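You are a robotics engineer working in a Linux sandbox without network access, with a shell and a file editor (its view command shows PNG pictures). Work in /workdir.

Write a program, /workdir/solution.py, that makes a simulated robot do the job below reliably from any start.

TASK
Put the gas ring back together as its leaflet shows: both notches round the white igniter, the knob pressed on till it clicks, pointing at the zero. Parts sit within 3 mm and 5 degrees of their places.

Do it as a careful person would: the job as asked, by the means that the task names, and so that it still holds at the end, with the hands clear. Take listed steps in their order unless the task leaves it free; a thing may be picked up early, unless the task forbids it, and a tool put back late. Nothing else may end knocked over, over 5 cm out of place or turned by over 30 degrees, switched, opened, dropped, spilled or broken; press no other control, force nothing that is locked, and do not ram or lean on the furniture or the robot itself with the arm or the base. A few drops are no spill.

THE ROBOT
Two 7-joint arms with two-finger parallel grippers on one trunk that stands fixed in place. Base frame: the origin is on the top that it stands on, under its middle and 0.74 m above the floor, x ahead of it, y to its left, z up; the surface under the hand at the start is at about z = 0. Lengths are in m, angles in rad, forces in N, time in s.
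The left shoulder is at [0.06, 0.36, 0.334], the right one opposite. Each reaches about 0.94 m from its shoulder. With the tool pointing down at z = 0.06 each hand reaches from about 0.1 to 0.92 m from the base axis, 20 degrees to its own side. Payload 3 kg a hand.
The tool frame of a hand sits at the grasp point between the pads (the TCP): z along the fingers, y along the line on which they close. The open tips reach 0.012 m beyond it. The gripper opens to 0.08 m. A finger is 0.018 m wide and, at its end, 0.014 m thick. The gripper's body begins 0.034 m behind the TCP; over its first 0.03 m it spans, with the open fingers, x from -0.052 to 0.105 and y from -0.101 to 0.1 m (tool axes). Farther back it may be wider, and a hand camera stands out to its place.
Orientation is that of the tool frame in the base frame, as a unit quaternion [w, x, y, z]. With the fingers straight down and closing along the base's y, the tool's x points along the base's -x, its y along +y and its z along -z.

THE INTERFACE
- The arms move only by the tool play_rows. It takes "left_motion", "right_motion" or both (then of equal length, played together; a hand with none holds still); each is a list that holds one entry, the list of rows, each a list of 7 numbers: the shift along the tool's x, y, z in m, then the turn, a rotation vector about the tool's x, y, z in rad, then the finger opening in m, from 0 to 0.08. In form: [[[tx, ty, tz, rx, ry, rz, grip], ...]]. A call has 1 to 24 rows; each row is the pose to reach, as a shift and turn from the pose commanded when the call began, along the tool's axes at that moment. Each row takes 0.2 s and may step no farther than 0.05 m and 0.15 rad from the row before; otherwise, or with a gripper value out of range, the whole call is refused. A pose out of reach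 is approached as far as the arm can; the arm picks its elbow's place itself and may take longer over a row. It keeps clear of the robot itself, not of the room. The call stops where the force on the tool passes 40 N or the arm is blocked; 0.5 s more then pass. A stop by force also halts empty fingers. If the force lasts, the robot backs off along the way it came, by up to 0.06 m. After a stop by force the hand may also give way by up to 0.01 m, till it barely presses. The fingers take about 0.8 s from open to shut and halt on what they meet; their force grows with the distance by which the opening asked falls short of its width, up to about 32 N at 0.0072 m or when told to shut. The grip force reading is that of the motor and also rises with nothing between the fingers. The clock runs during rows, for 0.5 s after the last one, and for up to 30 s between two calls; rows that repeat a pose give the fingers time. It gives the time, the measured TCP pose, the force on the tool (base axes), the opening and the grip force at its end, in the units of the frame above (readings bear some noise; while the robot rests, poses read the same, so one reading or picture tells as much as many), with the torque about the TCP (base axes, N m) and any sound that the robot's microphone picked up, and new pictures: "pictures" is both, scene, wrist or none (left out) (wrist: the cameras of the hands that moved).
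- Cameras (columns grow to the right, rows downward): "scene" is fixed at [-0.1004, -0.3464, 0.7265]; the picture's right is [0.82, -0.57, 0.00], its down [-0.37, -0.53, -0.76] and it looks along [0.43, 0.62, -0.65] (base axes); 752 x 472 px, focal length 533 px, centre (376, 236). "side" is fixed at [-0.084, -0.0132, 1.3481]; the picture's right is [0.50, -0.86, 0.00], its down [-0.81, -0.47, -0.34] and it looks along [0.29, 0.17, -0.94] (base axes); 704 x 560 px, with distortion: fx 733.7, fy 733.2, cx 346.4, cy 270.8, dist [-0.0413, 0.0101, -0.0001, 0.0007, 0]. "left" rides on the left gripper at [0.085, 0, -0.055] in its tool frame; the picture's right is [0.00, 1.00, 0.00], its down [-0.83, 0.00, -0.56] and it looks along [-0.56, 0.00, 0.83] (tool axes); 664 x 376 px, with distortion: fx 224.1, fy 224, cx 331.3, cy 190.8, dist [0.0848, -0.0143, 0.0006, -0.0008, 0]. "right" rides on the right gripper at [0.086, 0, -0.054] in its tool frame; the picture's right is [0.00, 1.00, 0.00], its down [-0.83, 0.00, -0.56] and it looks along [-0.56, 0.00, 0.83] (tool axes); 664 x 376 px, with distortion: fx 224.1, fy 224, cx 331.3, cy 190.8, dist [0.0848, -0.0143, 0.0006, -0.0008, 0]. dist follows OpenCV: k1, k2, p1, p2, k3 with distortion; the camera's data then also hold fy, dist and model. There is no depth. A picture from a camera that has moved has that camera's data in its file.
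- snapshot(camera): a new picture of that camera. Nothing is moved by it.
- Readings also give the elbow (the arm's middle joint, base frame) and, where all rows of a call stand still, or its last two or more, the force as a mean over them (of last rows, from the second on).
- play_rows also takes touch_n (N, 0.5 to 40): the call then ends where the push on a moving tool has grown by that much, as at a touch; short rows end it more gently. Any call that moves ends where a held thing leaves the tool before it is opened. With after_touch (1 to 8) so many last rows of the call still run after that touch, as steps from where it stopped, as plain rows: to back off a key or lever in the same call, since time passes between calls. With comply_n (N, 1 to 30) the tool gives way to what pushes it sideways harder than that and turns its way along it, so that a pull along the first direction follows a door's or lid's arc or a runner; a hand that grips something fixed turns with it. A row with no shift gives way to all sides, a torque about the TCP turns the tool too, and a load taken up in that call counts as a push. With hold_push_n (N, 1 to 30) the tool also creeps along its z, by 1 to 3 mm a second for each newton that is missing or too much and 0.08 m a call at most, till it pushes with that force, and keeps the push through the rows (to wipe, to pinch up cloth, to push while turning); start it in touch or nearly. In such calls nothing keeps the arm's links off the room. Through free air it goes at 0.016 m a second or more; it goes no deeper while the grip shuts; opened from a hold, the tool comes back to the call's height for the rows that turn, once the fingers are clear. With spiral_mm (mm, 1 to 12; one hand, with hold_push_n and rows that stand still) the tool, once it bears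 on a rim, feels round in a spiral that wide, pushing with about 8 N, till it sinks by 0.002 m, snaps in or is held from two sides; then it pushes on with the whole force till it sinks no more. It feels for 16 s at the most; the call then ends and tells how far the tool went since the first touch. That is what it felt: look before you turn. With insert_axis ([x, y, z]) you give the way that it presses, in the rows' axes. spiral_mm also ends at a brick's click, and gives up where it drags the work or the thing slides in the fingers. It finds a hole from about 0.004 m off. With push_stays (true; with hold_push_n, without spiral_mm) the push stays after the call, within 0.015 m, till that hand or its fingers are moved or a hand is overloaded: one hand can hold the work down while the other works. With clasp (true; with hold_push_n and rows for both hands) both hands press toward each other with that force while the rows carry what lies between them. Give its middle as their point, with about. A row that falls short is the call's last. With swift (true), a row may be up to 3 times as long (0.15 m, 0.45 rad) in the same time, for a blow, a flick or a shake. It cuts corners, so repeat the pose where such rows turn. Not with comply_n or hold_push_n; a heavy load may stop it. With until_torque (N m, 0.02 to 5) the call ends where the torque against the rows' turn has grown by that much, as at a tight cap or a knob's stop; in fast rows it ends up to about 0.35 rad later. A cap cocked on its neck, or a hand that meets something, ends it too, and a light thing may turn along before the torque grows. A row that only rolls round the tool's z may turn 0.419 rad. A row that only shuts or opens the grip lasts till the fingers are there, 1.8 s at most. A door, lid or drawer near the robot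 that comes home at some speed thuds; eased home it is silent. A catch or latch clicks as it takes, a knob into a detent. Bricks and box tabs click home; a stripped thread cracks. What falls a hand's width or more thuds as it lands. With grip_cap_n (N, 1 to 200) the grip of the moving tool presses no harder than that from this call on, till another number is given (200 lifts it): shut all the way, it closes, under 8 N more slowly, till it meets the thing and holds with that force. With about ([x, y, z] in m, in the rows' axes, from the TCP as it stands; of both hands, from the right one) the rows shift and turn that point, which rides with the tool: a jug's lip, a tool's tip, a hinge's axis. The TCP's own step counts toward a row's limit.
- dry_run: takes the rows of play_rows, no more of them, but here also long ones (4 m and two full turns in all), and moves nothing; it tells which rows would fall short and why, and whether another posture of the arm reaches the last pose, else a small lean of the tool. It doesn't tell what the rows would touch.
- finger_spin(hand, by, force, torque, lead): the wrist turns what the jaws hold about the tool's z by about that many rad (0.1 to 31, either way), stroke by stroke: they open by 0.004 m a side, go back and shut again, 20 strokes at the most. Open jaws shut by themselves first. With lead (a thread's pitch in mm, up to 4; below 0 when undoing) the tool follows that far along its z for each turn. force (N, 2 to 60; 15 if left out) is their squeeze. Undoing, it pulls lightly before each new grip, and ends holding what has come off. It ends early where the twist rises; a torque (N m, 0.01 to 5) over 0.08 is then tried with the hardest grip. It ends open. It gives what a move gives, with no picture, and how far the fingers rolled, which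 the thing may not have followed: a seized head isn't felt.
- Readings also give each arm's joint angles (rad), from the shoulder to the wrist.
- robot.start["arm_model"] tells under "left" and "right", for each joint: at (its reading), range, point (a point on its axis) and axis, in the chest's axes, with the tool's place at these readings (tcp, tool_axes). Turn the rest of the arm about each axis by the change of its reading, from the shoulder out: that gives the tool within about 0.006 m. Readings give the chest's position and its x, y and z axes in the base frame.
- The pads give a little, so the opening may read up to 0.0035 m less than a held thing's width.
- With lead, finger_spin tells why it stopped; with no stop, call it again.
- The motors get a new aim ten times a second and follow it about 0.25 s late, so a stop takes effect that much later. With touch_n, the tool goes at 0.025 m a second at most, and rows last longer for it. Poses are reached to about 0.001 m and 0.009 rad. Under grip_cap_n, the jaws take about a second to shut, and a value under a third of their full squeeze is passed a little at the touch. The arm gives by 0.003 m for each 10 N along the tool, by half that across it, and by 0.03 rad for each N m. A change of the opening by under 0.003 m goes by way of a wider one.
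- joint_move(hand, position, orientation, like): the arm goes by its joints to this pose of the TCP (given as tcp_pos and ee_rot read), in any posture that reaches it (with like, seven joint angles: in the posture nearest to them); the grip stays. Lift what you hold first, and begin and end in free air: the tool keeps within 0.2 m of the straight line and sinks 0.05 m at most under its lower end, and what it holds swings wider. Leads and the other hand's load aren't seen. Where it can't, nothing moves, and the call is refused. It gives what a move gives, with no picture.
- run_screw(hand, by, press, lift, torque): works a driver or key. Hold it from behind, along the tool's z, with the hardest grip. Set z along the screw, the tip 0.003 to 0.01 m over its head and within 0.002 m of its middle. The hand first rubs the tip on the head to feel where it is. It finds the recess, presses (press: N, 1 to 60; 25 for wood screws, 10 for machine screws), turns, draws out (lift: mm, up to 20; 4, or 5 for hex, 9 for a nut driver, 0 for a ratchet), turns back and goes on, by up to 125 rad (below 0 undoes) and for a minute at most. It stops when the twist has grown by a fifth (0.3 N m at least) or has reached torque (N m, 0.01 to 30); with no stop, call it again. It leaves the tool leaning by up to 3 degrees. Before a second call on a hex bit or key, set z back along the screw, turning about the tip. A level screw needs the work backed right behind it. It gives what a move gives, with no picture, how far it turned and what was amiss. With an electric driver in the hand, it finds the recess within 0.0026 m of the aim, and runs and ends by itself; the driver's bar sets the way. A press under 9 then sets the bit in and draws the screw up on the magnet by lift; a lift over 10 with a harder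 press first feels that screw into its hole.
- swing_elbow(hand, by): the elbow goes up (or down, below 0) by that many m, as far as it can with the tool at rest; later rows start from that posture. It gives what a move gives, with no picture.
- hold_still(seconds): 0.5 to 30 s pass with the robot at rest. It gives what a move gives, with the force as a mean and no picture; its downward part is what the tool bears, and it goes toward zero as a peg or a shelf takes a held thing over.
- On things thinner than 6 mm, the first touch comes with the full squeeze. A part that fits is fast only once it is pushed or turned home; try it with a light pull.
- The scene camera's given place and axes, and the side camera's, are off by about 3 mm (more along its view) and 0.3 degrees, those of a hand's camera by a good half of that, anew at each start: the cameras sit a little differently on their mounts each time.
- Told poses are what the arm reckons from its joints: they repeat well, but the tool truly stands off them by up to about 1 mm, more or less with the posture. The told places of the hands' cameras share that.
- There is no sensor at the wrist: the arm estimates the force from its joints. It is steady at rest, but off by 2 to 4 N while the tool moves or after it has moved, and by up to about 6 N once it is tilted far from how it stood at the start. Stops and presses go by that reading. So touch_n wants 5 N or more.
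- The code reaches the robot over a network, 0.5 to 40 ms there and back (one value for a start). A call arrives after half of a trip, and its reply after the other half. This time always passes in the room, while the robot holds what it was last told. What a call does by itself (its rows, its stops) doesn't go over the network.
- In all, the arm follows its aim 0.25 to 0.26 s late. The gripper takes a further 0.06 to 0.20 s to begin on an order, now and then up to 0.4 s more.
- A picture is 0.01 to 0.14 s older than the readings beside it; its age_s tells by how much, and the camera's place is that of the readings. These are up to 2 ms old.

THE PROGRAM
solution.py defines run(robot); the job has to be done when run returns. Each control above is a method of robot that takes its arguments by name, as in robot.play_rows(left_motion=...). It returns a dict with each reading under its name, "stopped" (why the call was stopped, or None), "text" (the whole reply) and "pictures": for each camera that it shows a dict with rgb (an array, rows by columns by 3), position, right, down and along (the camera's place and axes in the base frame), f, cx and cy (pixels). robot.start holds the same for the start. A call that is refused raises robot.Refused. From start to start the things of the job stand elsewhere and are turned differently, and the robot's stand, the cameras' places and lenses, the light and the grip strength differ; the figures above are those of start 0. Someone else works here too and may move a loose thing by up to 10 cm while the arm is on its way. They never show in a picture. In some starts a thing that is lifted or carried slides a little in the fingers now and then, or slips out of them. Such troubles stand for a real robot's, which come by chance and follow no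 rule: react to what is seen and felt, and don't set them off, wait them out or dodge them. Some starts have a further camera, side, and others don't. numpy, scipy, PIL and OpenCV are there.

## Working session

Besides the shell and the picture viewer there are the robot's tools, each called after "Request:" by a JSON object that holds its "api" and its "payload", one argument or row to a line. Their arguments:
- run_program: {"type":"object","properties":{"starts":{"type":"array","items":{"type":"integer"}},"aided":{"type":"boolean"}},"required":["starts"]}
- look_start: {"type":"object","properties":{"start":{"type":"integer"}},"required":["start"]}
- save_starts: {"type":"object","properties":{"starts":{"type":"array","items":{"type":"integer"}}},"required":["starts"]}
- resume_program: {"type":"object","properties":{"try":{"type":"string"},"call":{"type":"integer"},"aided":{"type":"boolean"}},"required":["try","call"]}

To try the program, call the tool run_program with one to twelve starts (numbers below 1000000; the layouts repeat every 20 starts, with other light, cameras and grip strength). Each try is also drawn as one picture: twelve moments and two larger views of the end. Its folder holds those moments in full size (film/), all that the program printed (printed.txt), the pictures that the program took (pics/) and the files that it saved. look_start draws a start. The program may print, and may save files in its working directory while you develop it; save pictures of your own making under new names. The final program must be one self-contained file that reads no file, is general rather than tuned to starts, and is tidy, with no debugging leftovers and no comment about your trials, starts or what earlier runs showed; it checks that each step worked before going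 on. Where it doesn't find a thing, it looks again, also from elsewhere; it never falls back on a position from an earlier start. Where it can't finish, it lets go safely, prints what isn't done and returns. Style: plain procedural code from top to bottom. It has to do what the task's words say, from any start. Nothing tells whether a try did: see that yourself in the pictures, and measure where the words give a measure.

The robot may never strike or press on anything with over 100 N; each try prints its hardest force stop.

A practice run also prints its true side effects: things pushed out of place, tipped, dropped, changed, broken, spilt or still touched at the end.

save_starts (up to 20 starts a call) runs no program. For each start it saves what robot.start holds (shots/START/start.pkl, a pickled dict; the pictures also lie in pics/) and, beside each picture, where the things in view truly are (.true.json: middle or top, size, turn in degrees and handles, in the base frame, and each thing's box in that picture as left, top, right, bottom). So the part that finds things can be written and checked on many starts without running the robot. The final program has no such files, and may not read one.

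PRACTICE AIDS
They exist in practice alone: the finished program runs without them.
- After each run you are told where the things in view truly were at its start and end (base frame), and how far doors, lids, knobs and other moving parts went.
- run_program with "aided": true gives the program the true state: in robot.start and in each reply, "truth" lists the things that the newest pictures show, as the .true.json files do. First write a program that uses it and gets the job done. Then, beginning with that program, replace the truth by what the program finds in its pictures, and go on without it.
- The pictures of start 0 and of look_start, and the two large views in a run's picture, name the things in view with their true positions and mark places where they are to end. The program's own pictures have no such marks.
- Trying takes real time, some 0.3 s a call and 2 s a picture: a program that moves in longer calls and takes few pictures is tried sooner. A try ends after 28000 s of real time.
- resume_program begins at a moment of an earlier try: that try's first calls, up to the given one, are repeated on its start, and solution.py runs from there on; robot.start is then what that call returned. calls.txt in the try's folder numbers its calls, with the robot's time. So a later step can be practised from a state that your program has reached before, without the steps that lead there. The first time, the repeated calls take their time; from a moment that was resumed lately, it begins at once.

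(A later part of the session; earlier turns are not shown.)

View /workdir/runs/020_start2/film.png

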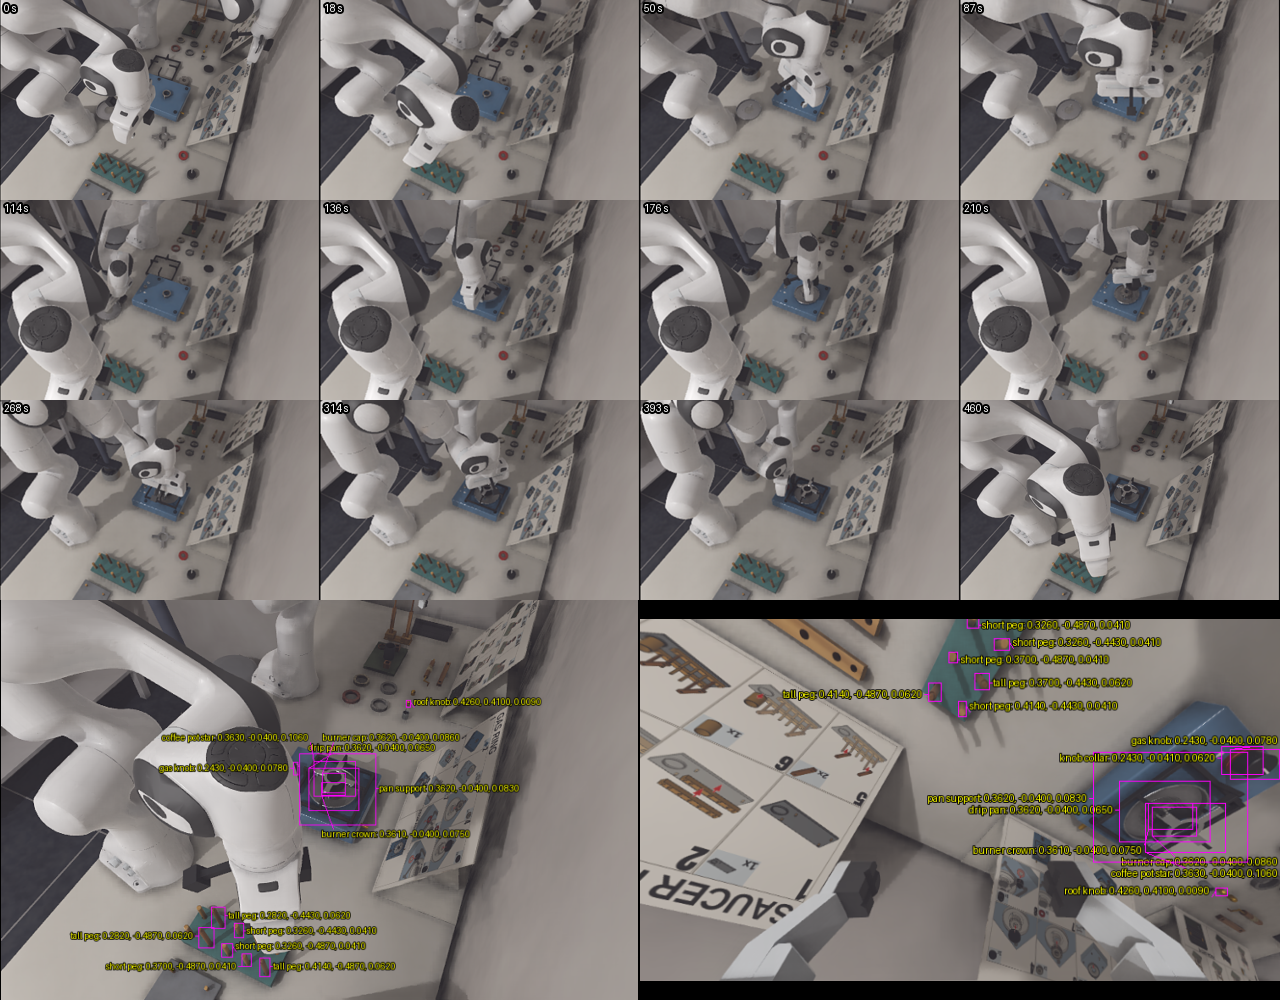

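Request:
{"api": "run_program", "payload": {
  "starts": [8,38,25,20,31,27,33,34],
  "aided": true
}}

```text
start 8: the program ran to its end; ended at 434 s after 316 calls; force stops 0; side effects: none; picture: runs/021_start8/film.png
truly, at the start (base frame, m): drip pan middle [0.203, 0.073, 0.007], turned -85.0 degrees; burner crown middle [0.441, 0.513, 0.011], turned -13.0 degrees; burner cap middle [0.422, 0.611, 0.007], turned -1.0 degrees; pan support middle [0.236, 0.567, 0.025], turned 91.0 degrees; coffee pot star middle [0.389, 0.143, 0.006], turned 107.0 degrees; knob collar middle [0.27, 0.194, 0.004], turned -103.0 degrees; gas knob middle [0.479, 0.036, 0.011], turned -56.0 degrees; tall peg middle [0.414, -0.087, 0.062], turned 90.0 degrees; short peg middle [0.414, -0.043, 0.041], turned 90.0 degrees; tall peg middle [0.37, -0.043, 0.062], turned 90.0 degrees; short peg middle [0.37, -0.087, 0.041], turned 90.0 degrees; gas ring middle [0.346, 0.36, 0.042], turned -90.0 degrees; saucer rack leaflet middle [0.63, -0.3, 0.133], turned -90.0 degrees; toy pail middle [0.436, 0.75, 0.017], turned 120.0 degrees; short peg middle [0.326, -0.043, 0.041], turned 90.0 degrees; short peg middle [0.326, -0.087, 0.041], turned 90.0 degrees
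truly, at the end (base frame, m): drip pan middle [0.362, 0.36, 0.065], turned -89.0 degrees; burner crown middle [0.362, 0.36, 0.075], turned -90.0 degrees; burner cap middle [0.362, 0.36, 0.086], turned 13.0 degrees; pan support middle [0.362, 0.36, 0.083], turned 90.0 degrees; coffee pot star middle [0.363, 0.359, 0.106], turned 180.0 degrees; knob collar middle [0.243, 0.36, 0.062], turned -73.0 degrees; gas knob middle [0.243, 0.36, 0.078], turned -90.0 degrees; gas ring middle [0.346, 0.36, 0.042], turned -90.0 degrees; gas ring leaflet middle [0.633, 0.366, 0.133], turned -91.0 degrees; saucer rack leaflet middle [0.63, -0.3, 0.133], turned -90.0 degrees; peg rail middle [0.401, -0.3, 0.009], turned 90.0 degrees; peg rail middle [0.463, -0.3, 0.009], turned 90.0 degrees; drip slab middle [0.281, -0.3, 0.013], turned -90.0 degrees; tall peg middle [0.414, -0.087, 0.062], turned 90.0 degrees
The gas ring is back together.

start 38: the program ran to its end; ended at 1309 s after 725 calls; force stops 0; side effects: none; picture: runs/021_start38/film.png
truly, at the start (base frame, m): drip pan middle [0.191, 0.094, 0.007], turned 137.0 degrees; burner crown middle [0.536, 0.589, 0.011], turned 34.0 degrees; burner cap middle [0.441, 0.548, 0.007], turned -57.0 degrees; pan support middle [0.231, 0.568, 0.025], turned 174.0 degrees; coffee pot star middle [0.436, 0.185, 0.006], turned 130.0 degrees; knob collar middle [0.446, 0.037, 0.004], turned -29.0 degrees; gas knob middle [0.572, 0.009, 0.011], turned -78.0 degrees; short peg middle [0.414, -0.043, 0.041], turned 90.0 degrees; gas ring middle [0.346, 0.36, 0.042], turned -90.0 degrees; tall peg middle [0.37, -0.043, 0.062], turned 90.0 degrees; tall peg middle [0.414, -0.087, 0.062], turned 90.0 degrees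; gas ring leaflet middle [0.63, 0.3, 0.133], turned -92.0 degrees; short peg middle [0.37, -0.087, 0.041], turned 90.0 degrees; short peg middle [0.326, -0.043, 0.041], turned 90.0 degrees; tall peg middle [0.282, -0.043, 0.062], turned 90.0 degrees; short peg middle [0.326, -0.087, 0.041], turned 90.0 degrees
truly, at the end (base frame, m): drip pan middle [0.361, 0.361, 0.065], turned -90.0 degrees; burner crown middle [0.362, 0.36, 0.075], turned -90.0 degrees; burner cap middle [0.362, 0.36, 0.086], turned 4.0 degrees; pan support middle [0.362, 0.36, 0.083], turned 90.0 degrees; coffee pot star middle [0.362, 0.36, 0.106], turned -91.0 degrees; knob collar middle [0.244, 0.361, 0.062], turned -177.0 degrees; gas knob middle [0.243, 0.36, 0.078], turned -91.0 degrees; gas ring middle [0.346, 0.36, 0.042], turned -90.0 degrees; saucer rack leaflet middle [0.63, -0.3, 0.133], turned -90.0 degrees; gas ring leaflet middle [0.63, 0.3, 0.133], turned -92.0 degrees; peg rail middle [0.463, -0.3, 0.009], turned 90.0 degrees; peg rail middle [0.401, -0.3, 0.009], turned 90.0 degrees; drip slab middle [0.281, -0.3, 0.013], turned -90.0 degrees; tall peg middle [0.414, -0.087, 0.062], turned 90.0 degrees
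The gas ring is back together.

start 25: the program ran to its end; ended at 852 s after 526 calls; force stops 0; side effects: none; picture: runs/021_start25/film.png
truly, at the start (base frame, m): drip pan middle [0.241, 0.08, 0.007], turned -118.0 degrees; burner crown middle [0.43, 0.507, 0.011], turned -5.0 degrees; burner cap middle [0.358, 0.591, 0.007], turned -161.0 degrees; pan support middle [0.198, 0.597, 0.025], turned -177.0 degrees; coffee pot star middle [0.422, 0.154, 0.006], turned 126.0 degrees; knob collar middle [0.56, 0.049, 0.004], turned 10.0 degrees; gas knob middle [0.396, 0.038, 0.011], turned -115.0 degrees; gas ring middle [0.346, 0.36, 0.042], turned -90.0 degrees; short peg middle [0.414, -0.043, 0.041], turned 90.0 degrees; tall peg middle [0.414, -0.087, 0.062], turned 90.0 degrees; tall peg middle [0.37, -0.043, 0.062], turned 90.0 degrees; short peg middle [0.37, -0.087, 0.041], turned 90.0 degrees; gas ring leaflet middle [0.633, 0.375, 0.133], turned -92.0 degrees; short peg middle [0.326, -0.043, 0.041], turned 90.0 degrees; short peg middle [0.326, -0.087, 0.041], turned 90.0 degrees; tall peg middle [0.282, -0.043, 0.062], turned 90.0 degrees
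truly, at the end (base frame, m): drip pan middle [0.361, 0.36, 0.065], turned -90.0 degrees; burner crown middle [0.362, 0.359, 0.075], turned -90.0 degrees; burner cap middle [0.362, 0.36, 0.086], turned -117.0 degrees; pan support middle [0.362, 0.36, 0.083], turned 90.0 degrees; coffee pot star middle [0.362, 0.36, 0.106], turned 180.0 degrees; knob collar middle [0.243, 0.36, 0.062], turned 10.0 degrees; gas knob middle [0.243, 0.36, 0.078], turned -88.0 degrees; gas ring leaflet middle [0.633, 0.375, 0.133], turned -92.0 degrees; gas ring middle [0.346, 0.36, 0.042], turned -90.0 degrees; saucer rack leaflet middle [0.63, -0.3, 0.133], turned -90.0 degrees; peg rail middle [0.401, -0.3, 0.009], turned 90.0 degrees; peg rail middle [0.463, -0.3, 0.009], turned 90.0 degrees; drip slab middle [0.281, -0.3, 0.013], turned -90.0 degrees; tall peg middle [0.414, -0.087, 0.062], turned 90.0 degrees
The gas ring is back together.

start 20: the program ran to its end; ended at 418 s after 290 calls; force stops 0; side effects: none; picture: runs/021_start20/film.png
truly, at the start (base frame, m): drip pan middle [0.186, 0.032, 0.007], turned 128.0 degrees; burner crown middle [0.391, 0.421, 0.011], turned -75.0 degrees; burner cap middle [0.5, 0.557, 0.007], turned -35.0 degrees; pan support middle [0.224, 0.489, 0.025], turned 10.0 degrees; coffee pot star middle [0.356, 0.08, 0.006], turned 167.0 degrees; knob collar middle [0.354, -0.038, 0.004], turned -137.0 degrees; gas knob middle [0.458, 0.081, 0.011], turned -100.0 degrees; gas ring leaflet middle [0.616, 0.221, 0.133], turned -87.0 degrees; toy pail middle [0.436, 0.65, 0.017], turned 120.0 degrees; grey stone ring middle [0.346, 0.665, 0.006], turned 90.0 degrees; short peg middle [0.414, -0.143, 0.041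], turned 90.0 degrees; roof knob middle [0.426, 0.71, 0.009], turned 90.0 degrees; tall peg middle [0.414, -0.187, 0.062], turned 90.0 degrees; red stone ring middle [0.251, 0.665, 0.006], turned 123.0 degrees; tall peg middle [0.37, -0.143, 0.062], turned 90.0 degrees; gas ring middle [0.346, 0.26, 0.042], turned -90.0 degrees
truly, at the end (base frame, m): drip pan middle [0.362, 0.261, 0.065], turned -89.0 degrees; burner crown middle [0.362, 0.26, 0.075], turned -90.0 degrees; burner cap middle [0.362, 0.261, 0.086], turned -154.0 degrees; pan support middle [0.362, 0.26, 0.083], turned 0.0 degrees; coffee pot star middle [0.362, 0.259, 0.106], turned 180.0 degrees; knob collar middle [0.243, 0.26, 0.062], turned 133.0 degrees; gas knob middle [0.243, 0.26, 0.078], turned -89.0 degrees; saucer rack leaflet middle [0.63, -0.4, 0.133], turned -90.0 degrees; peg rail middle [0.401, -0.4, 0.009], turned 90.0 degrees; peg rail middle [0.463, -0.4, 0.009], turned 90.0 degrees; gas ring middle [0.346, 0.26, 0.042], turned -90.0 degrees; drip slab middle [0.281, -0.4, 0.013], turned -90.0 degrees; tall peg middle [0.414, -0.187, 0.062], turned 90.0 degrees; gas ring leaflet middle [0.616, 0.221, 0.133], turned -87.0 degrees; short peg middle [0.37, -0.187, 0.041], turned 90.0 degrees; toy pail middle [0.436, 0.65, 0.017], turned 120.0 degrees
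The gas ring is back together.

start 31: the program ran to its end; ended at 490 s after 360 calls; force stops 0; side effects: none; picture: runs/021_start31/film.png
truly, at the start (base frame, m): drip pan middle [0.217, 0.169, 0.007], turned -165.0 degrees; burner crown middle [0.467, 0.619, 0.011], turned -80.0 degrees; burner cap middle [0.368, 0.644, 0.007], turned -142.0 degrees; pan support middle [0.168, 0.683, 0.025], turned 79.0 degrees; coffee pot star middle [0.384, 0.223, 0.006], turned 117.0 degrees; knob collar middle [0.501, 0.212, 0.004], turned 97.0 degrees; gas knob middle [0.517, 0.097, 0.011], turned 106.0 degrees; gas ring leaflet middle [0.63, 0.46, 0.133], turned -90.0 degrees; gas ring middle [0.346, 0.46, 0.042], turned -90.0 degrees; tall peg middle [0.414, 0.013, 0.062], turned 90.0 degrees; saucer rack leaflet middle [0.63, -0.2, 0.133], turned -90.0 degrees; short peg middle [0.414, 0.057, 0.041], turned 90.0 degrees; tall peg middle [0.37, 0.057, 0.062], turned 90.0 degrees; short peg middle [0.37, 0.013, 0.041], turned 90.0 degrees; short peg middle [0.326, 0.013, 0.041], turned 90.0 degrees; short peg middle [0.326, 0.057, 0.041], turned 90.0 degrees
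truly, at the end (base frame, m): drip pan middle [0.362, 0.46, 0.065], turned -90.0 degrees; burner crown middle [0.362, 0.46, 0.075], turned -90.0 degrees; burner cap middle [0.362, 0.46, 0.086], turned -126.0 degrees; pan support middle [0.362, 0.46, 0.083], turned 90.0 degrees; coffee pot star middle [0.362, 0.46, 0.106], turned 180.0 degrees; knob collar middle [0.242, 0.46, 0.062], turned -151.0 degrees; gas knob middle [0.243, 0.46, 0.078], turned -89.0 degrees; gas ring leaflet middle [0.63, 0.46, 0.133], turned -90.0 degrees; gas ring middle [0.346, 0.46, 0.042], turned -90.0 degrees; saucer rack leaflet middle [0.63, -0.2, 0.133], turned -90.0 degrees; peg rail middle [0.463, -0.2, 0.009], turned 90.0 degrees; peg rail middle [0.401, -0.2, 0.009], turned 90.0 degrees; drip slab middle [0.281, -0.2, 0.013], turned -90.0 degrees
The gas ring is back together.

start 27: the program ran to its end; ended at 676 s after 432 calls; force stops 0; side effects: none; picture: runs/021_start27/film.png
truly, at the start (base frame, m): drip pan middle [0.251, -0.18, 0.007], turned -6.0 degrees; burner crown middle [0.364, 0.241, 0.011], turned -32.0 degrees; burner cap middle [0.48, 0.307, 0.007], turned 91.0 degrees; pan support middle [0.217, 0.266, 0.025], turned -98.0 degrees; coffee pot star middle [0.413, -0.178, 0.006], turned 123.0 degrees; knob collar middle [0.383, -0.3, 0.004], turned -58.0 degrees; gas knob middle [0.482, -0.405, 0.011], turned 166.0 degrees; gas ring leaflet middle [0.63, -0.03, 0.133], turned -89.0 degrees; tall peg middle [0.414, -0.437, 0.062], turned 90.0 degrees; short peg middle [0.414, -0.393, 0.041], turned 90.0 degrees; tall peg middle [0.37, -0.393, 0.062], turned 90.0 degrees; short peg middle [0.37, -0.437, 0.041], turned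 90.0 degrees; short peg middle [0.326, -0.393, 0.041], turned 90.0 degrees; short peg middle [0.326, -0.437, 0.041], turned 90.0 degrees; tall peg middle [0.282, -0.393, 0.062], turned 90.0 degrees; tall peg middle [0.282, -0.437, 0.062], turned 90.0 degrees
truly, at the end (base frame, m): drip pan middle [0.362, 0.01, 0.065], turned -90.0 degrees; burner crown middle [0.363, 0.01, 0.075], turned -90.0 degrees; burner cap middle [0.363, 0.01, 0.086], turned 46.0 degrees; pan support middle [0.362, 0.01, 0.083], turned -180.0 degrees; coffee pot star middle [0.363, 0.009, 0.106], turned -180.0 degrees; knob collar middle [0.243, 0.01, 0.062], turned 31.0 degrees; gas knob middle [0.243, 0.01, 0.078], turned -91.0 degrees; tall peg middle [0.414, -0.437, 0.062], turned 90.0 degrees; tall peg middle [0.37, -0.393, 0.062], turned 90.0 degrees; short peg middle [0.414, -0.393, 0.041], turned 90.0 degrees; short peg middle [0.37, -0.437, 0.041], turned 90.0 degrees; short peg middle [0.326, -0.437, 0.041], turned 90.0 degrees; tall peg middle [0.282, -0.437, 0.062], turned 90.0 degrees; short peg middle [0.326, -0.393, 0.041], turned 90.0 degrees; tall peg middle [0.282, -0.393, 0.062], turned 90.0 degrees; toy pail middle [0.436, 0.4, 0.017], turned 120.0 degrees
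The gas ring is back together.

start 33: the program did not end by itself; ended at 475 s after 301 calls; force stops 0; side effects: none; picture: runs/021_start33/film.png
truly, at the start (base frame, m): drip pan middle [0.064, -0.149, 0.007], turned -59.0 degrees; burner crown middle [0.388, 0.224, 0.011], turned -5.0 degrees; burner cap middle [0.404, 0.31, 0.007], turned -80.0 degrees; pan support middle [0.23, 0.26, 0.025], turned -8.0 degrees; coffee pot star middle [0.262, -0.213, 0.006], turned -94.0 degrees; knob collar middle [0.334, -0.319, 0.004], turned -159.0 degrees; gas knob middle [0.399, -0.255, 0.011], turned 114.0 degrees; tall peg middle [0.364, -0.437, 0.062], turned 90.0 degrees; short peg middle [0.364, -0.393, 0.041], turned 90.0 degrees; gas ring leaflet middle [0.561, -0.045, 0.133], turned -87.0 degrees; tall peg middle [0.32, -0.393, 0.062], turned 90.0 degrees; short peg middle [0.32, -0.437, 0.041], turned 90.0 degrees; short peg middle [0.276, -0.393, 0.041], turned 90.0 degrees; short peg middle [0.276, -0.437, 0.041], turned 90.0 degrees; tall peg middle [0.232, -0.393, 0.062], turned 90.0 degrees; saucer rack leaflet middle [0.58, -0.65, 0.133], turned -90.0 degrees
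truly, at the end (base frame, m): drip pan middle [0.312, 0.009, 0.065], turned -90.0 degrees; burner crown middle [0.311, 0.01, 0.075], turned -90.0 degrees; burner cap middle [0.311, 0.01, 0.086], turned -156.0 degrees; pan support middle [0.312, 0.01, 0.083], turned -90.0 degrees; coffee pot star middle [0.312, 0.011, 0.106], turned -90.0 degrees; knob collar middle [0.193, 0.01, 0.062], turned -84.0 degrees; gas knob middle [0.193, 0.01, 0.078], turned -88.0 degrees; tall peg middle [0.364, -0.437, 0.062], turned 90.0 degrees; tall peg middle [0.32, -0.393, 0.062], turned 90.0 degrees; short peg middle [0.364, -0.393, 0.041], turned 90.0 degrees; short peg middle [0.32, -0.437, 0.041], turned 90.0 degrees; toy pail middle [0.386, 0.4, 0.017], turned 120.0 degrees; roof knob middle [0.376, 0.46, 0.009], turned 90.0 degrees; short peg middle [0.276, -0.437, 0.041], turned 90.0 degrees; short peg middle [0.276, -0.393, 0.041], turned 90.0 degrees; roof knob middle [0.376, 0.515, 0.009], turned 90.0 degrees
The gas ring is back together.

start 34: the program ran to its end; ended at 612 s after 347 calls; force stops 0; side effects: none; picture: runs/021_start34/film.png
truly, at the start (base frame, m): drip pan middle [0.206, -0.244, 0.007], turned 27.0 degrees; burner crown middle [0.444, 0.193, 0.011], turned 86.0 degrees; burner cap middle [0.53, 0.364, 0.007], turned 162.0 degrees; pan support middle [0.093, 0.182, 0.025], turned 178.0 degrees; coffee pot star middle [0.399, -0.18, 0.006], turned 123.0 degrees; knob collar middle [0.389, -0.311, 0.004], turned 42.0 degrees; gas knob middle [0.469, -0.313, 0.011], turned -115.0 degrees; gas ring leaflet middle [0.624, 0.001, 0.133], turned -89.0 degrees; gas ring middle [0.346, 0.01, 0.042], turned -90.0 degrees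; saucer rack leaflet middle [0.63, -0.65, 0.133], turned -90.0 degrees; tall peg middle [0.414, -0.437, 0.062], turned 90.0 degrees; short peg middle [0.414, -0.393, 0.041], turned 90.0 degrees; tall peg middle [0.37, -0.393, 0.062], turned 90.0 degrees; toy pail middle [0.436, 0.4, 0.017], turned 120.0 degrees; short peg middle [0.37, -0.437, 0.041], turned 90.0 degrees; short peg middle [0.326, -0.393, 0.041], turned 90.0 degrees
truly, at the end (base frame, m): drip pan middle [0.361, 0.01, 0.065], turned -89.0 degrees; burner crown middle [0.362, 0.01, 0.075], turned -90.0 degrees; burner cap middle [0.362, 0.01, 0.086], turned -153.0 degrees; pan support middle [0.362, 0.01, 0.083], turned 0.0 degrees; coffee pot star middle [0.362, 0.01, 0.106], turned 180.0 degrees; knob collar middle [0.244, 0.01, 0.062], turned 131.0 degrees; gas knob middle [0.243, 0.01, 0.078], turned -90.0 degrees; tall peg middle [0.414, -0.437, 0.062], turned 90.0 degrees; tall peg middle [0.37, -0.393, 0.062], turned 90.0 degrees; short peg middle [0.414, -0.393, 0.041], turned 90.0 degrees; short peg middle [0.37, -0.437, 0.041], turned 90.0 degrees; short peg middle [0.326, -0.437, 0.041], turned 90.0 degrees; tall peg middle [0.282, -0.437, 0.062], turned 90.0 degrees; short peg middle [0.326, -0.393, 0.041], turned 90.0 degrees; tall peg middle [0.282, -0.393, 0.062], turned 90.0 degrees; toy pail middle [0.436, 0.4, 0.017], turned 120.0 degrees
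The gas ring is back together.
```

```bash
cd /workdir; ls -la runs/021_start33 runs/021_start34; tail -5 runs/021_start33/log.txt; cat runs/021_start33/printed.txt; tail -4 runs/021_start33/calls.txt | cut -c1-300; df -h /workdir /tmp; du -sh runs
```

```text
runs/021_start33:
total 150164
drwxr-xr-x  4 agent agent      4096 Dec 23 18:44 .
drwxr-xr-x 65 agent agent      4096 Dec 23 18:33 ..
-rw-r--r--  1 agent agent      6295 Jan  1  1970 calls.txt
-rw-r--r--  1 agent agent 152100354 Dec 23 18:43 dev.pkl
drwxr-xr-x  2 agent agent      4096 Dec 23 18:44 film
-rw-r--r--  1 agent agent   1508142 Jan  1  1970 film.png
-rw-r--r--  1 agent agent     26607 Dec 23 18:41 log.txt
drwxr-xr-x  2 agent agent     12288 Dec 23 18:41 pics
-rw-r--r--  1 agent agent        31 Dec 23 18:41 printed.txt
-rw-r--r--  1 agent agent     86672 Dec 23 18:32 solution.py

runs/021_start34:
total 208296
drwxr-xr-x  4 agent agent      4096 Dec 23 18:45 .
drwxr-xr-x 65 agent agent      4096 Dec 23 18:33 ..
-rw-r--r--  1 agent agent      7284 Jan  1  1970 calls.txt
-rw-r--r--  1 agent agent 211595171 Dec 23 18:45 dev.pkl
drwxr-xr-x  2 agent agent      4096 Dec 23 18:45 film
-rw-r--r--  1 agent agent   1540085 Jan  1  1970 film.png
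-rw-r--r--  1 agent agent     28470 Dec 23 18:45 log.txt
drwxr-xr-x  2 agent agent     12288 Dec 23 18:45 pics
-rw-r--r--  1 agent agent        31 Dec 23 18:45 printed.txt
-rw-r--r--  1 agent agent     86672 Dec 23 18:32 solution.py
  463   f202 sight_stove stove v110/2 q0.88 [0.56 -0.05 0.39|0.05 0.00 0.01]  
  463   f203 is_seated knob v110/2 q0.84 [-0.33 0.05 -0.07|0.16 0.12 1.41] T([0.193, 0.01] y-88.0 t0 z0.067)
  463 LETGO knob True (-0.3 0.1 -0.1|1.4 0.1 0.2)
  463 DONE knob True
  475 END cpu 47
The gas ring is back together.
298 462.9 s snapshot
299 468.1 s play_rows
300 473.0 s play_rows
301 474.9 s play_rows
Filesystem      Size  Used Avail Use% Mounted on
/dev/vda        252G   12G   70G  15% /
/dev/vda        252G   12G   70G  15% /
11G	runs
```

```bash
cd /workdir && python dev/sum.py 21 | sed -E 's/( D[0-9]+[ABSJ]){4,}/ D.../g' | cut -c1-1500
```

```text
===== 021_start8
support  | L c154 p7 yaw0 $1.3 SLIDE [0.34 -0.02 0.32|-0.14 -3.66 -0.07] n5 e(0.2 -0.1 -1.0 y90 t0) go(0.0 0.2 -0.8|-0.0 0.0 0.0) q0.84 
collar  D23A D23A D23A | R c227 p-14 yaw135 $11.1 n5 e(0.1 0.1 0.4 y-73 t1) go(0.2 -0.1 -0.2|0.0 0.0 -0.0) q0.79 
knob  UNTW r z0.34 -2.2,1.0,2.2,2.5,-0.8,1.4,-0.1 > -0.3,-0.5,0.1,2.6,0.1,1.1,-0.8 D... | R c272 p28 yaw-30 $8.0 <296 touch> n5 e(0.6 -0.4 -0.4 y-89 t0) NOTHOME SLIDE [0.64 -0.02 0.29|0.85 2.49 -3.66] <306 snap,touch> n2 e(0.7 -0.5 -0.5 y-89 t0) go(0.2 -0.6 -0.1|-0.6 0.1 0.1) q0.66 
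 434 END cpu 61
===== 021_start20
 418 END cpu 58
===== 021_start25
crown  | L c91 p7 yaw-30 $6.3 SLIDE [-0.56 -0.16 1.51|-0.42 0.04 5.64] <116 touch> n5 e(0.0 -0.0 0.2 y-90 t0) go(0.5 0.2 0.2|-0.2 0.3 -0.1) q0.66 
collar  D... | R c281 p-14 yaw135 $12.3 n5 e(-0.5 0.2 -0.1 y10 t0) go(0.7 0.7 -0.1|0.0 -0.0 -0.0) q0.79 
knob  UNTW r z0.34 -1.0,-0.7,0.7,2.6,0.5,1.2,-1.2 > -0.3,-0.5,0.1,2.6,0.1,1.1,-0.8 D... | L c361 p0 yaw135 $11.9 RELAYtable <375 left the tool> CARRYFAIL (395.9 37.1 56.1|1 0.0 LAID False SE q0.92 D... | L c443 p0 yaw30 $10.7 RELAYtable LAID True SE q0.93 UNTW l z0.34 -0.2,-0.2,-0.7,2.2,-0.1,1.1,-0.7 > -0.7,-0.1,-0.2,2.2,-0.0,1.1,-0.8 D23A D23A D23A | R c488 p28 yaw-30 $8.0 <516 snap> n5 e(-0.0 -0.7 -0.7 y-88 t3) go(-0.1 0.0 -0.0|1.5 -0.1 0.2) q0.69 
 852 END cpu 245
===== 021_start27
pan  sto.81 sup.94 pan.74 sta.78 cap.96 cro.72 col.89 kno.92 | L c51 p0 yaw165 $0.8 NOPICK SE q0.75 | L c79 p0 yaw165 $0.8 n6 e(0.1 0.0 0.3 y-90 t0) go(-0.1 0.6 -0.1|-0.5 -0.2 0.1) q0.80 
support  | R c186 p0 yaw90 $0.7 SLIDE [-0.05 -0.01 0.02|0.11 0.72 -0.01] n5 e(0.5 0.4 -0.4 y-180 t0) go(0.1 0.5 -0.7|0.1 -0.0 -0.1) q0.80 
knob  | R c361 p-7 yaw75 $8.2 RELAYtable LAID True SE q0.95 | R c397 p0 yaw-15 $1.1 <422 snap> n5 e(-0.2 -0.4 -0.3 y-91 t0) go(-0.1 0.2 0.1|-1.0 0.1 0.0) q0.56 
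 UNTW r z0.34 0.8,-0.9,-0.9,2.5,-0.6,1.3,-0.2 > -0.3,-0.5,0.1,2.6,0.1,1.1,-0.8 676 END cpu 120
===== 021_start31
pan  sto.83 D21S D21S sup.91 pan.75 sta.92 cap.87 cro.34 col.88 kno.95 | L c49 p14 yaw-0 $2.2 n5 e(0.1 0.2 0.6 y-90 t1) go(-0.5 0.3 0.2|0.3 -0.2 -0.2) q0.68 
collar  D... UNTW l z0.34 -0.2,0.1,-0.9,1.9,0.1,1.1,-0.9 > -1.0,0.1,-0.0,1.9,0.0,1.1,-0.8 D23A | L c233 p28 yaw30 $12.3 SLIDE [1.51 0.03 0.60|-0.09 -5.18 0.40] n5 e(0.4 -0.4 -1.3 y-151 t9) go(0.1 -0.6 0.5|0.0 0.0 0.0) q0.89 
knob  D... | L c293 p0 yaw-30 $11.2 RELAYtable <312 touch> LAID True SE q0.90 | L c329 p28 yaw30 $8.4 <353 snap> n5 e(0.2 -0.9 0.0 y-90 t0) go(-0.3 -0.4 -0.1|0.4 -0.0 0.2) q0.72 
 490 END cpu 80
===== 021_start33
knob  | R c265 p0 yaw-150 $2.3 SLIDE [0.20 0.04 0.27|-0.19 0.38 5.14] <291 touch> <293 snap,touch> n5 e(0.5 0.2 -0.4 y-88 t1) go(-0.3 0.1 -0.1|1.4 0.1 0.2) q0.84 
 475 END cpu 47
===== 021_start34
support  | R c163 p0 yaw90 $1.3 <177 left the tool> NOPICK UNTW r z0.34 -1.0,-0.7,0.7,2.5,0.5,1.2,-1.2 > -0.3,-0.5,0.1,2.6,0.1,1.1,-0.8 SE q0.95 | R c204 p0 yaw90 $1.4 n5 e(-0.0 0.1 -0.7 y0 t0) go(-0.4 0.3 -0.5|0.0 -0.1 0.1) q0.82 
 612 END cpu 71
===== 021_start38
pan  sto.70 UNTW l z0.34 -0.1,-0.4,-0.7,2.4,-0.3,1.1,-0.6 > -0.9,-0.3,0.1,2.4,0.0,1.1,-0.8 sup.95 pan.77 sta.87 cap.91 cro.68 col.91 kno.95 | L c55 p0 yaw-60 $1.6 <70 left the tool,thud> CARRYFAIL (176.4 34.7 56.2|- 0.0 SE q0.84 | L c92 p0 yaw-15 $0.7 <103 left the tool> NOPICK SE q0.84 | L c120 p0 yaw-15 $0.7 SLIDE [4.18 -0.38 3.84|-1.85 1.32 -5.04] SLIDE [-0.30 -0.31 3.15|-3.27 0.85 0.26] <145 touch> n5 e(0.2 0.5 0.0 y-90 t0) go(-0.8 -0.4 -0.4|0.2 -0.4 -0.1) q0.82 
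crown  | L c153 p21 yaw-60 $4.5 <177 touch> n5 e(-0.7 0.2 1.4 y-90 t0) NOTHOME SLIDE [0.05 -0.01 0.28|0.18 -3.10 0.05] <185 touch> n2 e(-0.6 -0.2 0.1 y-90 t1) go(-0.2 0.1 -0.2|0.1 0.2 -0.5) q0.79 
star  | L c258 p14 yaw-45 $3.6 NOPICK SE q0.82 | R c278 p7 yaw-135 $2.8 SLIDE [0.04 0.04 6.67|0.24 -0.82 -0.33] n5 e(0.1 0.1 -0.5 y-91 t1) go(0.1 0.1 0.3|-0.6 0.2 0.1) q0.69 
collar  D... | R c368 p28 yaw-30 $12.3 n5 e(-0.5 -0.0 1.0 y-178 t2) go(-0.8 -0.0 0.4|0.0 -0.1 0.2) q0.83 
knob  UNTW r z0.34 -2.3,0.9,2.3,2.5,-0.7,1.3,-0.2 > -0.4,-0.5,0.1,2.6,0.1,1.1,-0.9 D... | R c450 p7 yaw150 $15.5 RELAYtable LAID True SE q0.91 D... | R c509 p28 yaw-30 $8.1 <524 left the tool> CARRYFAIL (192.4 95.1 65.8|- 0.0 UNTW r z0.34 -2.0,1.2,2.1,2.5,-0.9,1.6,0.0 > -0.3,-0.5,0.1,2.6,0.1,1.1,-0.9 D24A D23S SE q0.80 knob (233.9 336.9 63.8|-74.2 14.9 14.5) T([0.231, 0.333] y-74.0 t21 z0.055) D... | R c611 p-20 yaw-165 $16.0 RELAYtable LAID True UNTW r z0.34 -2.3,0.9,2.2,2.5,-0.7,1.3,-0.2 > -0.4,-0.5,0.1,2.6,0.1,1.1,-0.9 SE q0.93 D... | R c665 p28 yaw-30 $8.1 <689 touch> n5 e(0.0 0.5 -1.0 y-89 t2) NOTHOME <697 touch> n2 e(0.3 0.4 -0.7 y-90 t2) NOTHOME <705 touch> n2 e(0.8 0.5 -0.6 y-90 t2) NOTHOME <715 snap,touch> n2 e(0.8 -0.2 -1.0 y-90 t2) go(-0.1 -0.8 -0.2|-1.1 0.1 0.1) q0.68 
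 1309 END cpu 265
```

```bash
cd /workdir && awk 'length>100{print FILENAME":"FNR": "length": "$0}' src/*.py; python - <<'E'
import ast,re,collections
s=''.join(open('src/'+n).read() for n in('a_geometry.py','b_vision.py','c_motion.py','d_job.py'))
t=ast.parse(s)
loads=collections.Counter(n.id for n in ast.walk(t) if isinstance(n,ast.Name) and isinstance(n.ctx,ast.Load))
for n in t.body:
    if isinstance(n,ast.FunctionDef):
        if not loads[n.name]: print('unused func',n.name)
        st={x.id for x in ast.walk(n) if isinstance(x,ast.Name) and isinstance(x.ctx,ast.Store)}|{a.arg for a in n.args.args}
        ld={x.id for x in ast.walk(n) if isinstance(x,ast.Name) and isinstance(x.ctx,ast.Load)}
        if st-ld-{'_'}: print(n.name,'unused',st-ld-{'_'})
    elif isinstance(n,ast.Assign):
        for x in ast.walk(n):
            if isinstance(x,ast.Name) and isinstance(x.ctx,ast.Store) and not loads[x.id]: print('unused const',x.id)
E
cat dev/show.py; cat dev/s1.py; ls dev
```

```text
src/b_vision.py:58: 101:     screens = [(SHAPES[name]['solids'], place) for name, place in {**others, **view['load']}.items()]
src/b_vision.py:115: 101:     index, pixels, normals, power = edge_profiles(view, shape, shape['edges'], pose, others, offsets)
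src/b_vision.py:119: 102:     left, middle, right, peaks = (a[np.arange(len(best)), best] for a in (left, middle, right, peaks))
src/b_vision.py:156: 104:         reward = np.max([np.roll(peaks, k, 1) * np.exp(-(k / width) ** 2 / 8) for k in range(-6, 7)], 0)
src/b_vision.py:158: 102:         score = reward[np.arange(len(rates)), columns].mean(1) - 0.004 * ((taken + steps) ** 2).sum(1)
src/b_vision.py:160: 105:         firmness = np.linalg.cholesky(rates.T @ rates / len(rates) / (0.35 * width) ** 2 + 9 * np.eye(6))
src/b_vision.py:196: 102:                 rates = np.hstack([own] + [mount * (view['hand'] == hand) for hand in HANDS]) * spread
src/b_vision.py:388: 103:         total = total + flatten(view, np.dstack([(green - np.median(green)) * mask, mask]), grid, 0.02)
src/b_vision.py:410: 102:     return tuple(np.rint((points[:, :2] - corner) / cell).astype(int).clip(0, np.array(counts) - 1).T)
src/c_motion.py:53: 101:     gaps = [norm(points[:, :2] - SHOULDERS[arm][:2], axis=1) - BASE_RADIUS - widening * (arm != hand)
src/c_motion.py:241: 102:     for hand, yaw, pitch, distance in itertools.product(hands, range(0, 360, 20), (5, 22), distances):
src/d_job.py:97: 101:     seen = sum(visible(view, pose, SHAPES[shape]['outline'][:, :3], others).mean() for view in views)
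src/d_job.py:252: 101:                 + 3 * ((near + 3 * MM * upper).max() > drop) + ((far + 8 * MM * upper).max() > drop))
src/d_job.py:411: 101:     return world['holding'] and abs(world['reply'][plan['hand'] + '_width'] - plan['width']) < 5 * MM
unused func run
# show.py run start size fit[:box] ...
import sys,glob,pickle
sys.path.insert(0,'/workdir/dev')
exec(''.join(open(f).read() for f in sorted(glob.glob('/workdir/src/[a-d]_*.py')))+open('/workdir/dev/ov.py').read())
def loadrun(run,s):
    D=pickle.load(open(f'/workdir/runs/{int(run):03d}_start{s}/dev.pkl','rb'))
    for v in D['views']: v['image']=v['image'].astype(np.float32);v['mounts']=D['mounts'];v.setdefault('load',{});v.setdefault('grain',np.median(abs(np.diff(v['image'],axis=1))))
    return D
if __name__=='__main__':
    D=loadrun(sys.argv[1],sys.argv[2]);size=int(sys.argv[3]);ims=[]
    for a in sys.argv[4:]:
        if a[0]=='v':
            im=inorm(cv2.resize(D['views'][int(a[1:])]['image'],None,fx=size/664,fy=size/664,interpolation=cv2.INTER_CUBIC)).copy();cv2.putText(im,a,(5,18),0,0.55,(255,255,0),1);ims.append(im);continue
        who,n,ids,p0,p,q,o=D['fits'][int(a.rstrip('b'))]
        ims.append(overlay(D['views'][ids[0 if who=='detect' else -1]],[(n,p)],size,f'{a} {who} {q:.2f}',o,a.endswith('b')))
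    tile(ims,min(len(ims),2000//size),'a')
# s1.py run start name views... : sightings offline
import sys,time;args=sys.argv[1:]
exec(open('/workdir/dev/show.py').read().split("if __name__")[0])
def sight(run,s,name,ids,reach=0.28,n=5):
    D=loadrun(run,s);V=[D['views'][i] for i in ids]
    others=[f[6] for f in D['fits'] if f[1].endswith(name) and f[0]!='detect' and max(f[2])<=max(ids)+6][-1]
    w={'poses':{k:p for k,p in others.items() if not k.endswith(name)},'room':D['room'],'first views':[D['views'][i] for i in [f for f in D['fits'] if f[0]=='survey'][-1][2]],'first poses':{f[1]:f[4] for f in D['fits'][::-1] if f[0]=='detect'}}
    t=[v['truth'][0] for v in V if v.get('truth')][0]
    t0=time.time();r=sightings(w,name,V,np.array(t['centre'][:2])+0.01,reach or SHAPES[name]['radius']+.05)
    print('==',run,s,name,ids,t['centre'],'y',t['yaw'],'t',t['tilt'],'%.1fs'%(time.time()-t0))
    seen=set()
    for q,sh,p in r:
        k=(sh,norm(p[:2,3]-t['centre'][:2])<.02,p[2,3]==0)
        if k in seen or len(seen)>=n: continue
        seen.add(k);c=apply(p,np.array([0,0,SHAPES[sh]['top']/2]))
        print('  %.2f'%q,sh,np.round((c-t['centre'])/MM,1),'tilt %.0f yaw %.0f'%(np.arccos(p[2,2].clip(-1,1))/DEG,np.arctan2(p[1,0],p[0,0])/DEG))
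    return D,V,w,r
if args: sight(args[0],args[1],args[2],[int(a) for a in args[4:]],float(args[3]))
else:
    for a in [(16,9,'cap',[72,73,74]),(16,9,'cap',[90,91,92]),(16,9,'cap',[136,137,138],0),(16,15,'knob',[108,109,110]),(16,15,'knob',[117,118,119],0)]: sight(*a)
ba.py
base.py
build.sh
e1.py
e2.py
e3.py
e4.py
e5.py
e6.py
e7.py
e8.py
geo.py
h1.py
h2.py
hooks.py
ik.py
k1.py
k2.py
lay.py
lay2.py
lg.py
m1.py
m2.py
m3.py
meas.py
mont.py
mos.py
ov.py
s1.py
show.py
stove.pkl
sub.py
sum.py
t.py
t1.py
t12.py
t2.py
t3.py
t4.py
t5.py
t6.py
t7.py
t8.py
t9.py
```

```bash
cd /workdir && grep -n -A60 "PLAN knob right call 665" runs/021_start38/log.txt | grep -v sight_stove | cut -c1-230 | head -70
```

```text
464: 1189 PLAN knob right call 665 pitch 28 r0.571 tw-50 yaw67 -> r0.723 tw-143 yaw-30 cost 8.1 (243.8 360.2 66.5|-90.0 0.0 0.0) w36 J0.7,0.1,0.6,2.2,0.1,1.2,0.5 seat
465- 1217   f240 close_in knob v151/1 q0.81 [-0.30 0.14 0.06|-0.00 0.00 0.28] (191.2 93.8 0.1|7.5 0.0 -0.0) T([0.191, 0.094] y8.0 t0 z0.0)
466- 1217   f241 close_in knob v151/1 q0.81 [-0.01 0.01 0.06|-0.00 0.00 -0.04] (191.2 93.8 0.1|7.5 0.0 -0.0) T([0.191, 0.094] y8.0 t0 z0.0)
467- 1220   f242 close_in knob v152/1 q0.79 [-0.13 -0.12 -0.01|-0.00 -0.00 0.06] (191.1 93.7 -0.0|7.6 -0.0 -0.0) T([0.191, 0.094] y8.0 t0 z0.0)
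468- 1220   f243 close_in knob v152/2 q0.81 [0.04 0.03 0.05|-0.00 0.00 0.96] (191.1 93.7 0.1|7.5 0.0 -0.0) T([0.191, 0.094] y8.0 t0 z0.0)
469- 1224   f244 close_in knob v153/1 q0.80 [0.13 0.43 -0.06|-0.01 -0.00 0.68] (191.2 94.1 -0.1|7.3 -0.0 -0.0) T([0.191, 0.094] y8.0 t0 z0.0)
470- 1224   f245 close_in knob v153/3 q0.78 [-0.11 -0.32 0.23|-0.01 -0.00 -0.86] (191.1 93.8 0.2|7.4 -0.0 -0.0) T([0.191, 0.094] y8.0 t0 z0.0)
471- 1227   f246 pick knob v154/1 q0.70 [-0.21 0.37 -0.13|-0.23 -0.39 0.34] (190.8 94.1 0.1|7.7 -0.4 -0.2) T([0.19, 0.094] y8.0 t0 z0.0)
472- 1229   f247 sight_load knob v155/1 q0.90 [-0.02 0.16 0.01|0.05 0.01 -0.04]  
473- 1229   f248 sight_load knob v155/1 q0.91 [-0.01 0.23 -0.21|-0.28 0.55 0.17] T([0.191, 0.094] y8.0 t0 z0.039)
474- 1229 PICK knob [0.31 -0.30 -0.35|-0.20 -0.26 -0.25] 0.0355 7.1
475- 1238   f249 sight_load knob v156/1 q0.50 [-0.06 -0.09 -0.02|0.02 0.03 1.57]  
476- 1238   f250 sight_load knob v156/1 q0.74 [-0.25 0.36 -0.28|1.55 0.01 1.50] T([0.244, 0.36] y-87.0 t1 z0.12)
478- 1238  watch knob c679 (0.1 -0.4 53.9|1.5 0.1 1.3)  ERR 0.2 -1.6 -0.7 y-87 t1
479- 1241   f252 sight_load knob v157/1 q0.70 [0.02 0.02 -0.01|0.03 -0.02 1.00]  
480- 1241   f253 sight_load knob v157/1 q0.70 [0.15 0.21 -0.47|0.00 0.10 1.05] T([0.245, 0.36] y-89.0 t1 z0.1)
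482- 1241  watch knob c681 (-0.0 1.7 33.8|0.7 -0.1 -0.1)  ERR -0.0 -0.2 0.2 y-89 t1
483- 1243   f255 sight_load knob v158/1 q0.64 [0.08 -0.00 -0.00|-0.00 -0.05 1.14]  
484- 1243   f256 sight_load knob v158/1 q0.72 [0.57 -0.02 -0.77|-0.56 -0.57 0.95] T([0.244, 0.36] y-89.0 t1 z0.09)
486- 1243  watch knob c683 (0.6 -0.0 23.5|0.1 -0.7 -0.7)  ERR 0.5 -0.9 -1.1 y-89 t1
487- 1245   f258 sight_load knob v159/1 q0.63 [-0.00 0.12 0.02|-0.03 -0.02 0.18]  
488- 1245   f259 sight_load knob v159/1 q0.71 [0.25 -0.28 -0.12|-1.48 0.02 0.32] T([0.244, 0.36] y-90.0 t1 z0.086)
490- 1245  watch knob c685 (0.8 -0.5 19.3|-0.1 0.1 -1.7)  ERR 0.8 -1.2 -1.3 y-90 t1
491- 1247   f261 sight_load knob v160/1 q0.67 [-0.02 0.04 0.01|-0.05 -0.01 0.29]  
492- 1247   f262 sight_load knob v160/1 q0.69 [0.09 -0.11 -0.09|-0.54 0.06 0.30] T([0.243, 0.36] y-89.0 t2 z0.083)
494- 1247  watch knob c687 (0.0 0.5 16.6|0.5 0.0 -0.1)  ERR 0.0 0.5 -1.0 y-89 t2
495- 1249 CALL 689 play_rows right [-0.9, -1.2, 1.9] 0.0348 stopped in row 8 (right hand): the force on the tool changed by as much as was asked; the commanded pose now lies on the row's line, as far along as the tool got
496- 1252   f264 lower knob v161/1 q0.60 [0.07 0.17 -0.04|0.01 -0.01 0.10]  
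497- 1252 LOWER knob False T([0.243, 0.361] y-90.0 t2 z0.077)
498- 1254   f265 sight_load knob v162/1 q0.71 [-0.05 0.09 0.01|-0.01 0.02 0.26]  
499- 1254   f266 sight_load knob v162/1 q0.71 [-0.01 0.09 -0.14|-0.19 0.25 0.38] T([0.243, 0.36] y-90.0 t2 z0.089)
501- 1254  watch knob c693 (0.2 0.6 21.7|0.0 0.0 -0.0)  ERR 0.2 0.6 -0.9 y-90 t2
502- 1256   f268 sight_load knob v163/1 q0.65 [-0.01 0.09 0.01|0.01 -0.02 0.47]  
503- 1256   f269 sight_load knob v163/1 q0.66 [0.21 0.42 -0.56|0.13 0.06 0.50] T([0.243, 0.36] y-90.0 t2 z0.084)
505- 1256  watch knob c695 (0.3 0.4 16.9|0.2 0.0 -0.0)  ERR 0.3 0.4 -0.7 y-90 t2
506- 1259 CALL 697 play_rows right [0.7, -0.8, 2.6] 0.0348 stopped in row 7 (right hand): the force on the tool changed by as much as was asked; the commanded pose now lies on the row's line, as far along as the tool got
507- 1261   f271 lower knob v164/1 q0.64 [0.09 0.11 -0.03|-0.02 -0.00 -0.20]  
508- 1261 LOWER knob False T([0.243, 0.361] y-90.0 t2 z0.078)
509- 1264   f272 sight_load knob v165/1 q0.72 [-0.01 0.09 0.00|0.00 -0.02 0.21]  
510- 1264   f273 sight_load knob v165/1 q0.72 [0.17 0.20 -0.42|-0.43 0.12 0.22] T([0.242, 0.361] y-90.0 t2 z0.089)
512- 1264  watch knob c701 (-0.3 -0.6 21.8|-0.6 -0.0 -0.0)  ERR 0.7 0.4 -0.8 y-90 t2
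513- 1266   f275 sight_load knob v166/1 q0.67 [-0.01 0.09 0.00|0.00 -0.01 0.27]  
514- 1266   f276 sight_load knob v166/1 q0.69 [0.29 0.40 -0.70|-0.06 0.10 0.37] T([0.242, 0.361] y-90.0 t2 z0.084)
516- 1266  watch knob c703 (-0.2 -0.5 17.0|0.0 0.0 -0.0)  ERR 0.8 0.5 -0.6 y-90 t2
517- 1268 CALL 705 play_rows right [0.6, -1.7, 2.2] 0.0348 stopped in row 7 (right hand): the force on the tool changed by as much as was asked; the commanded pose now lies on the row's line, as far along as the tool got
518- 1270   f278 lower knob v167/1 q0.63 [0.11 0.23 -0.12|0.06 -0.02 0.18]  
519- 1270 LOWER knob False T([0.243, 0.361] y-90.0 t2 z0.078)
520- 1273   f279 sight_load knob v168/1 q0.71 [-0.01 0.09 0.01|-0.01 -0.01 0.49]  
521- 1273   f280 sight_load knob v168/1 q0.72 [0.14 0.20 -0.39|-0.19 0.18 0.54] T([0.242, 0.361] y-90.0 t2 z0.089)
523- 1273  watch knob c709 (-0.6 -0.8 21.7|0.2 -0.0 -0.0)  ERR 0.4 0.2 -0.9 y-90 t2
524- 1275   f282 sight_load knob v169/1 q0.67 [0.01 0.07 0.00|-0.02 -0.04 1.01]  
```

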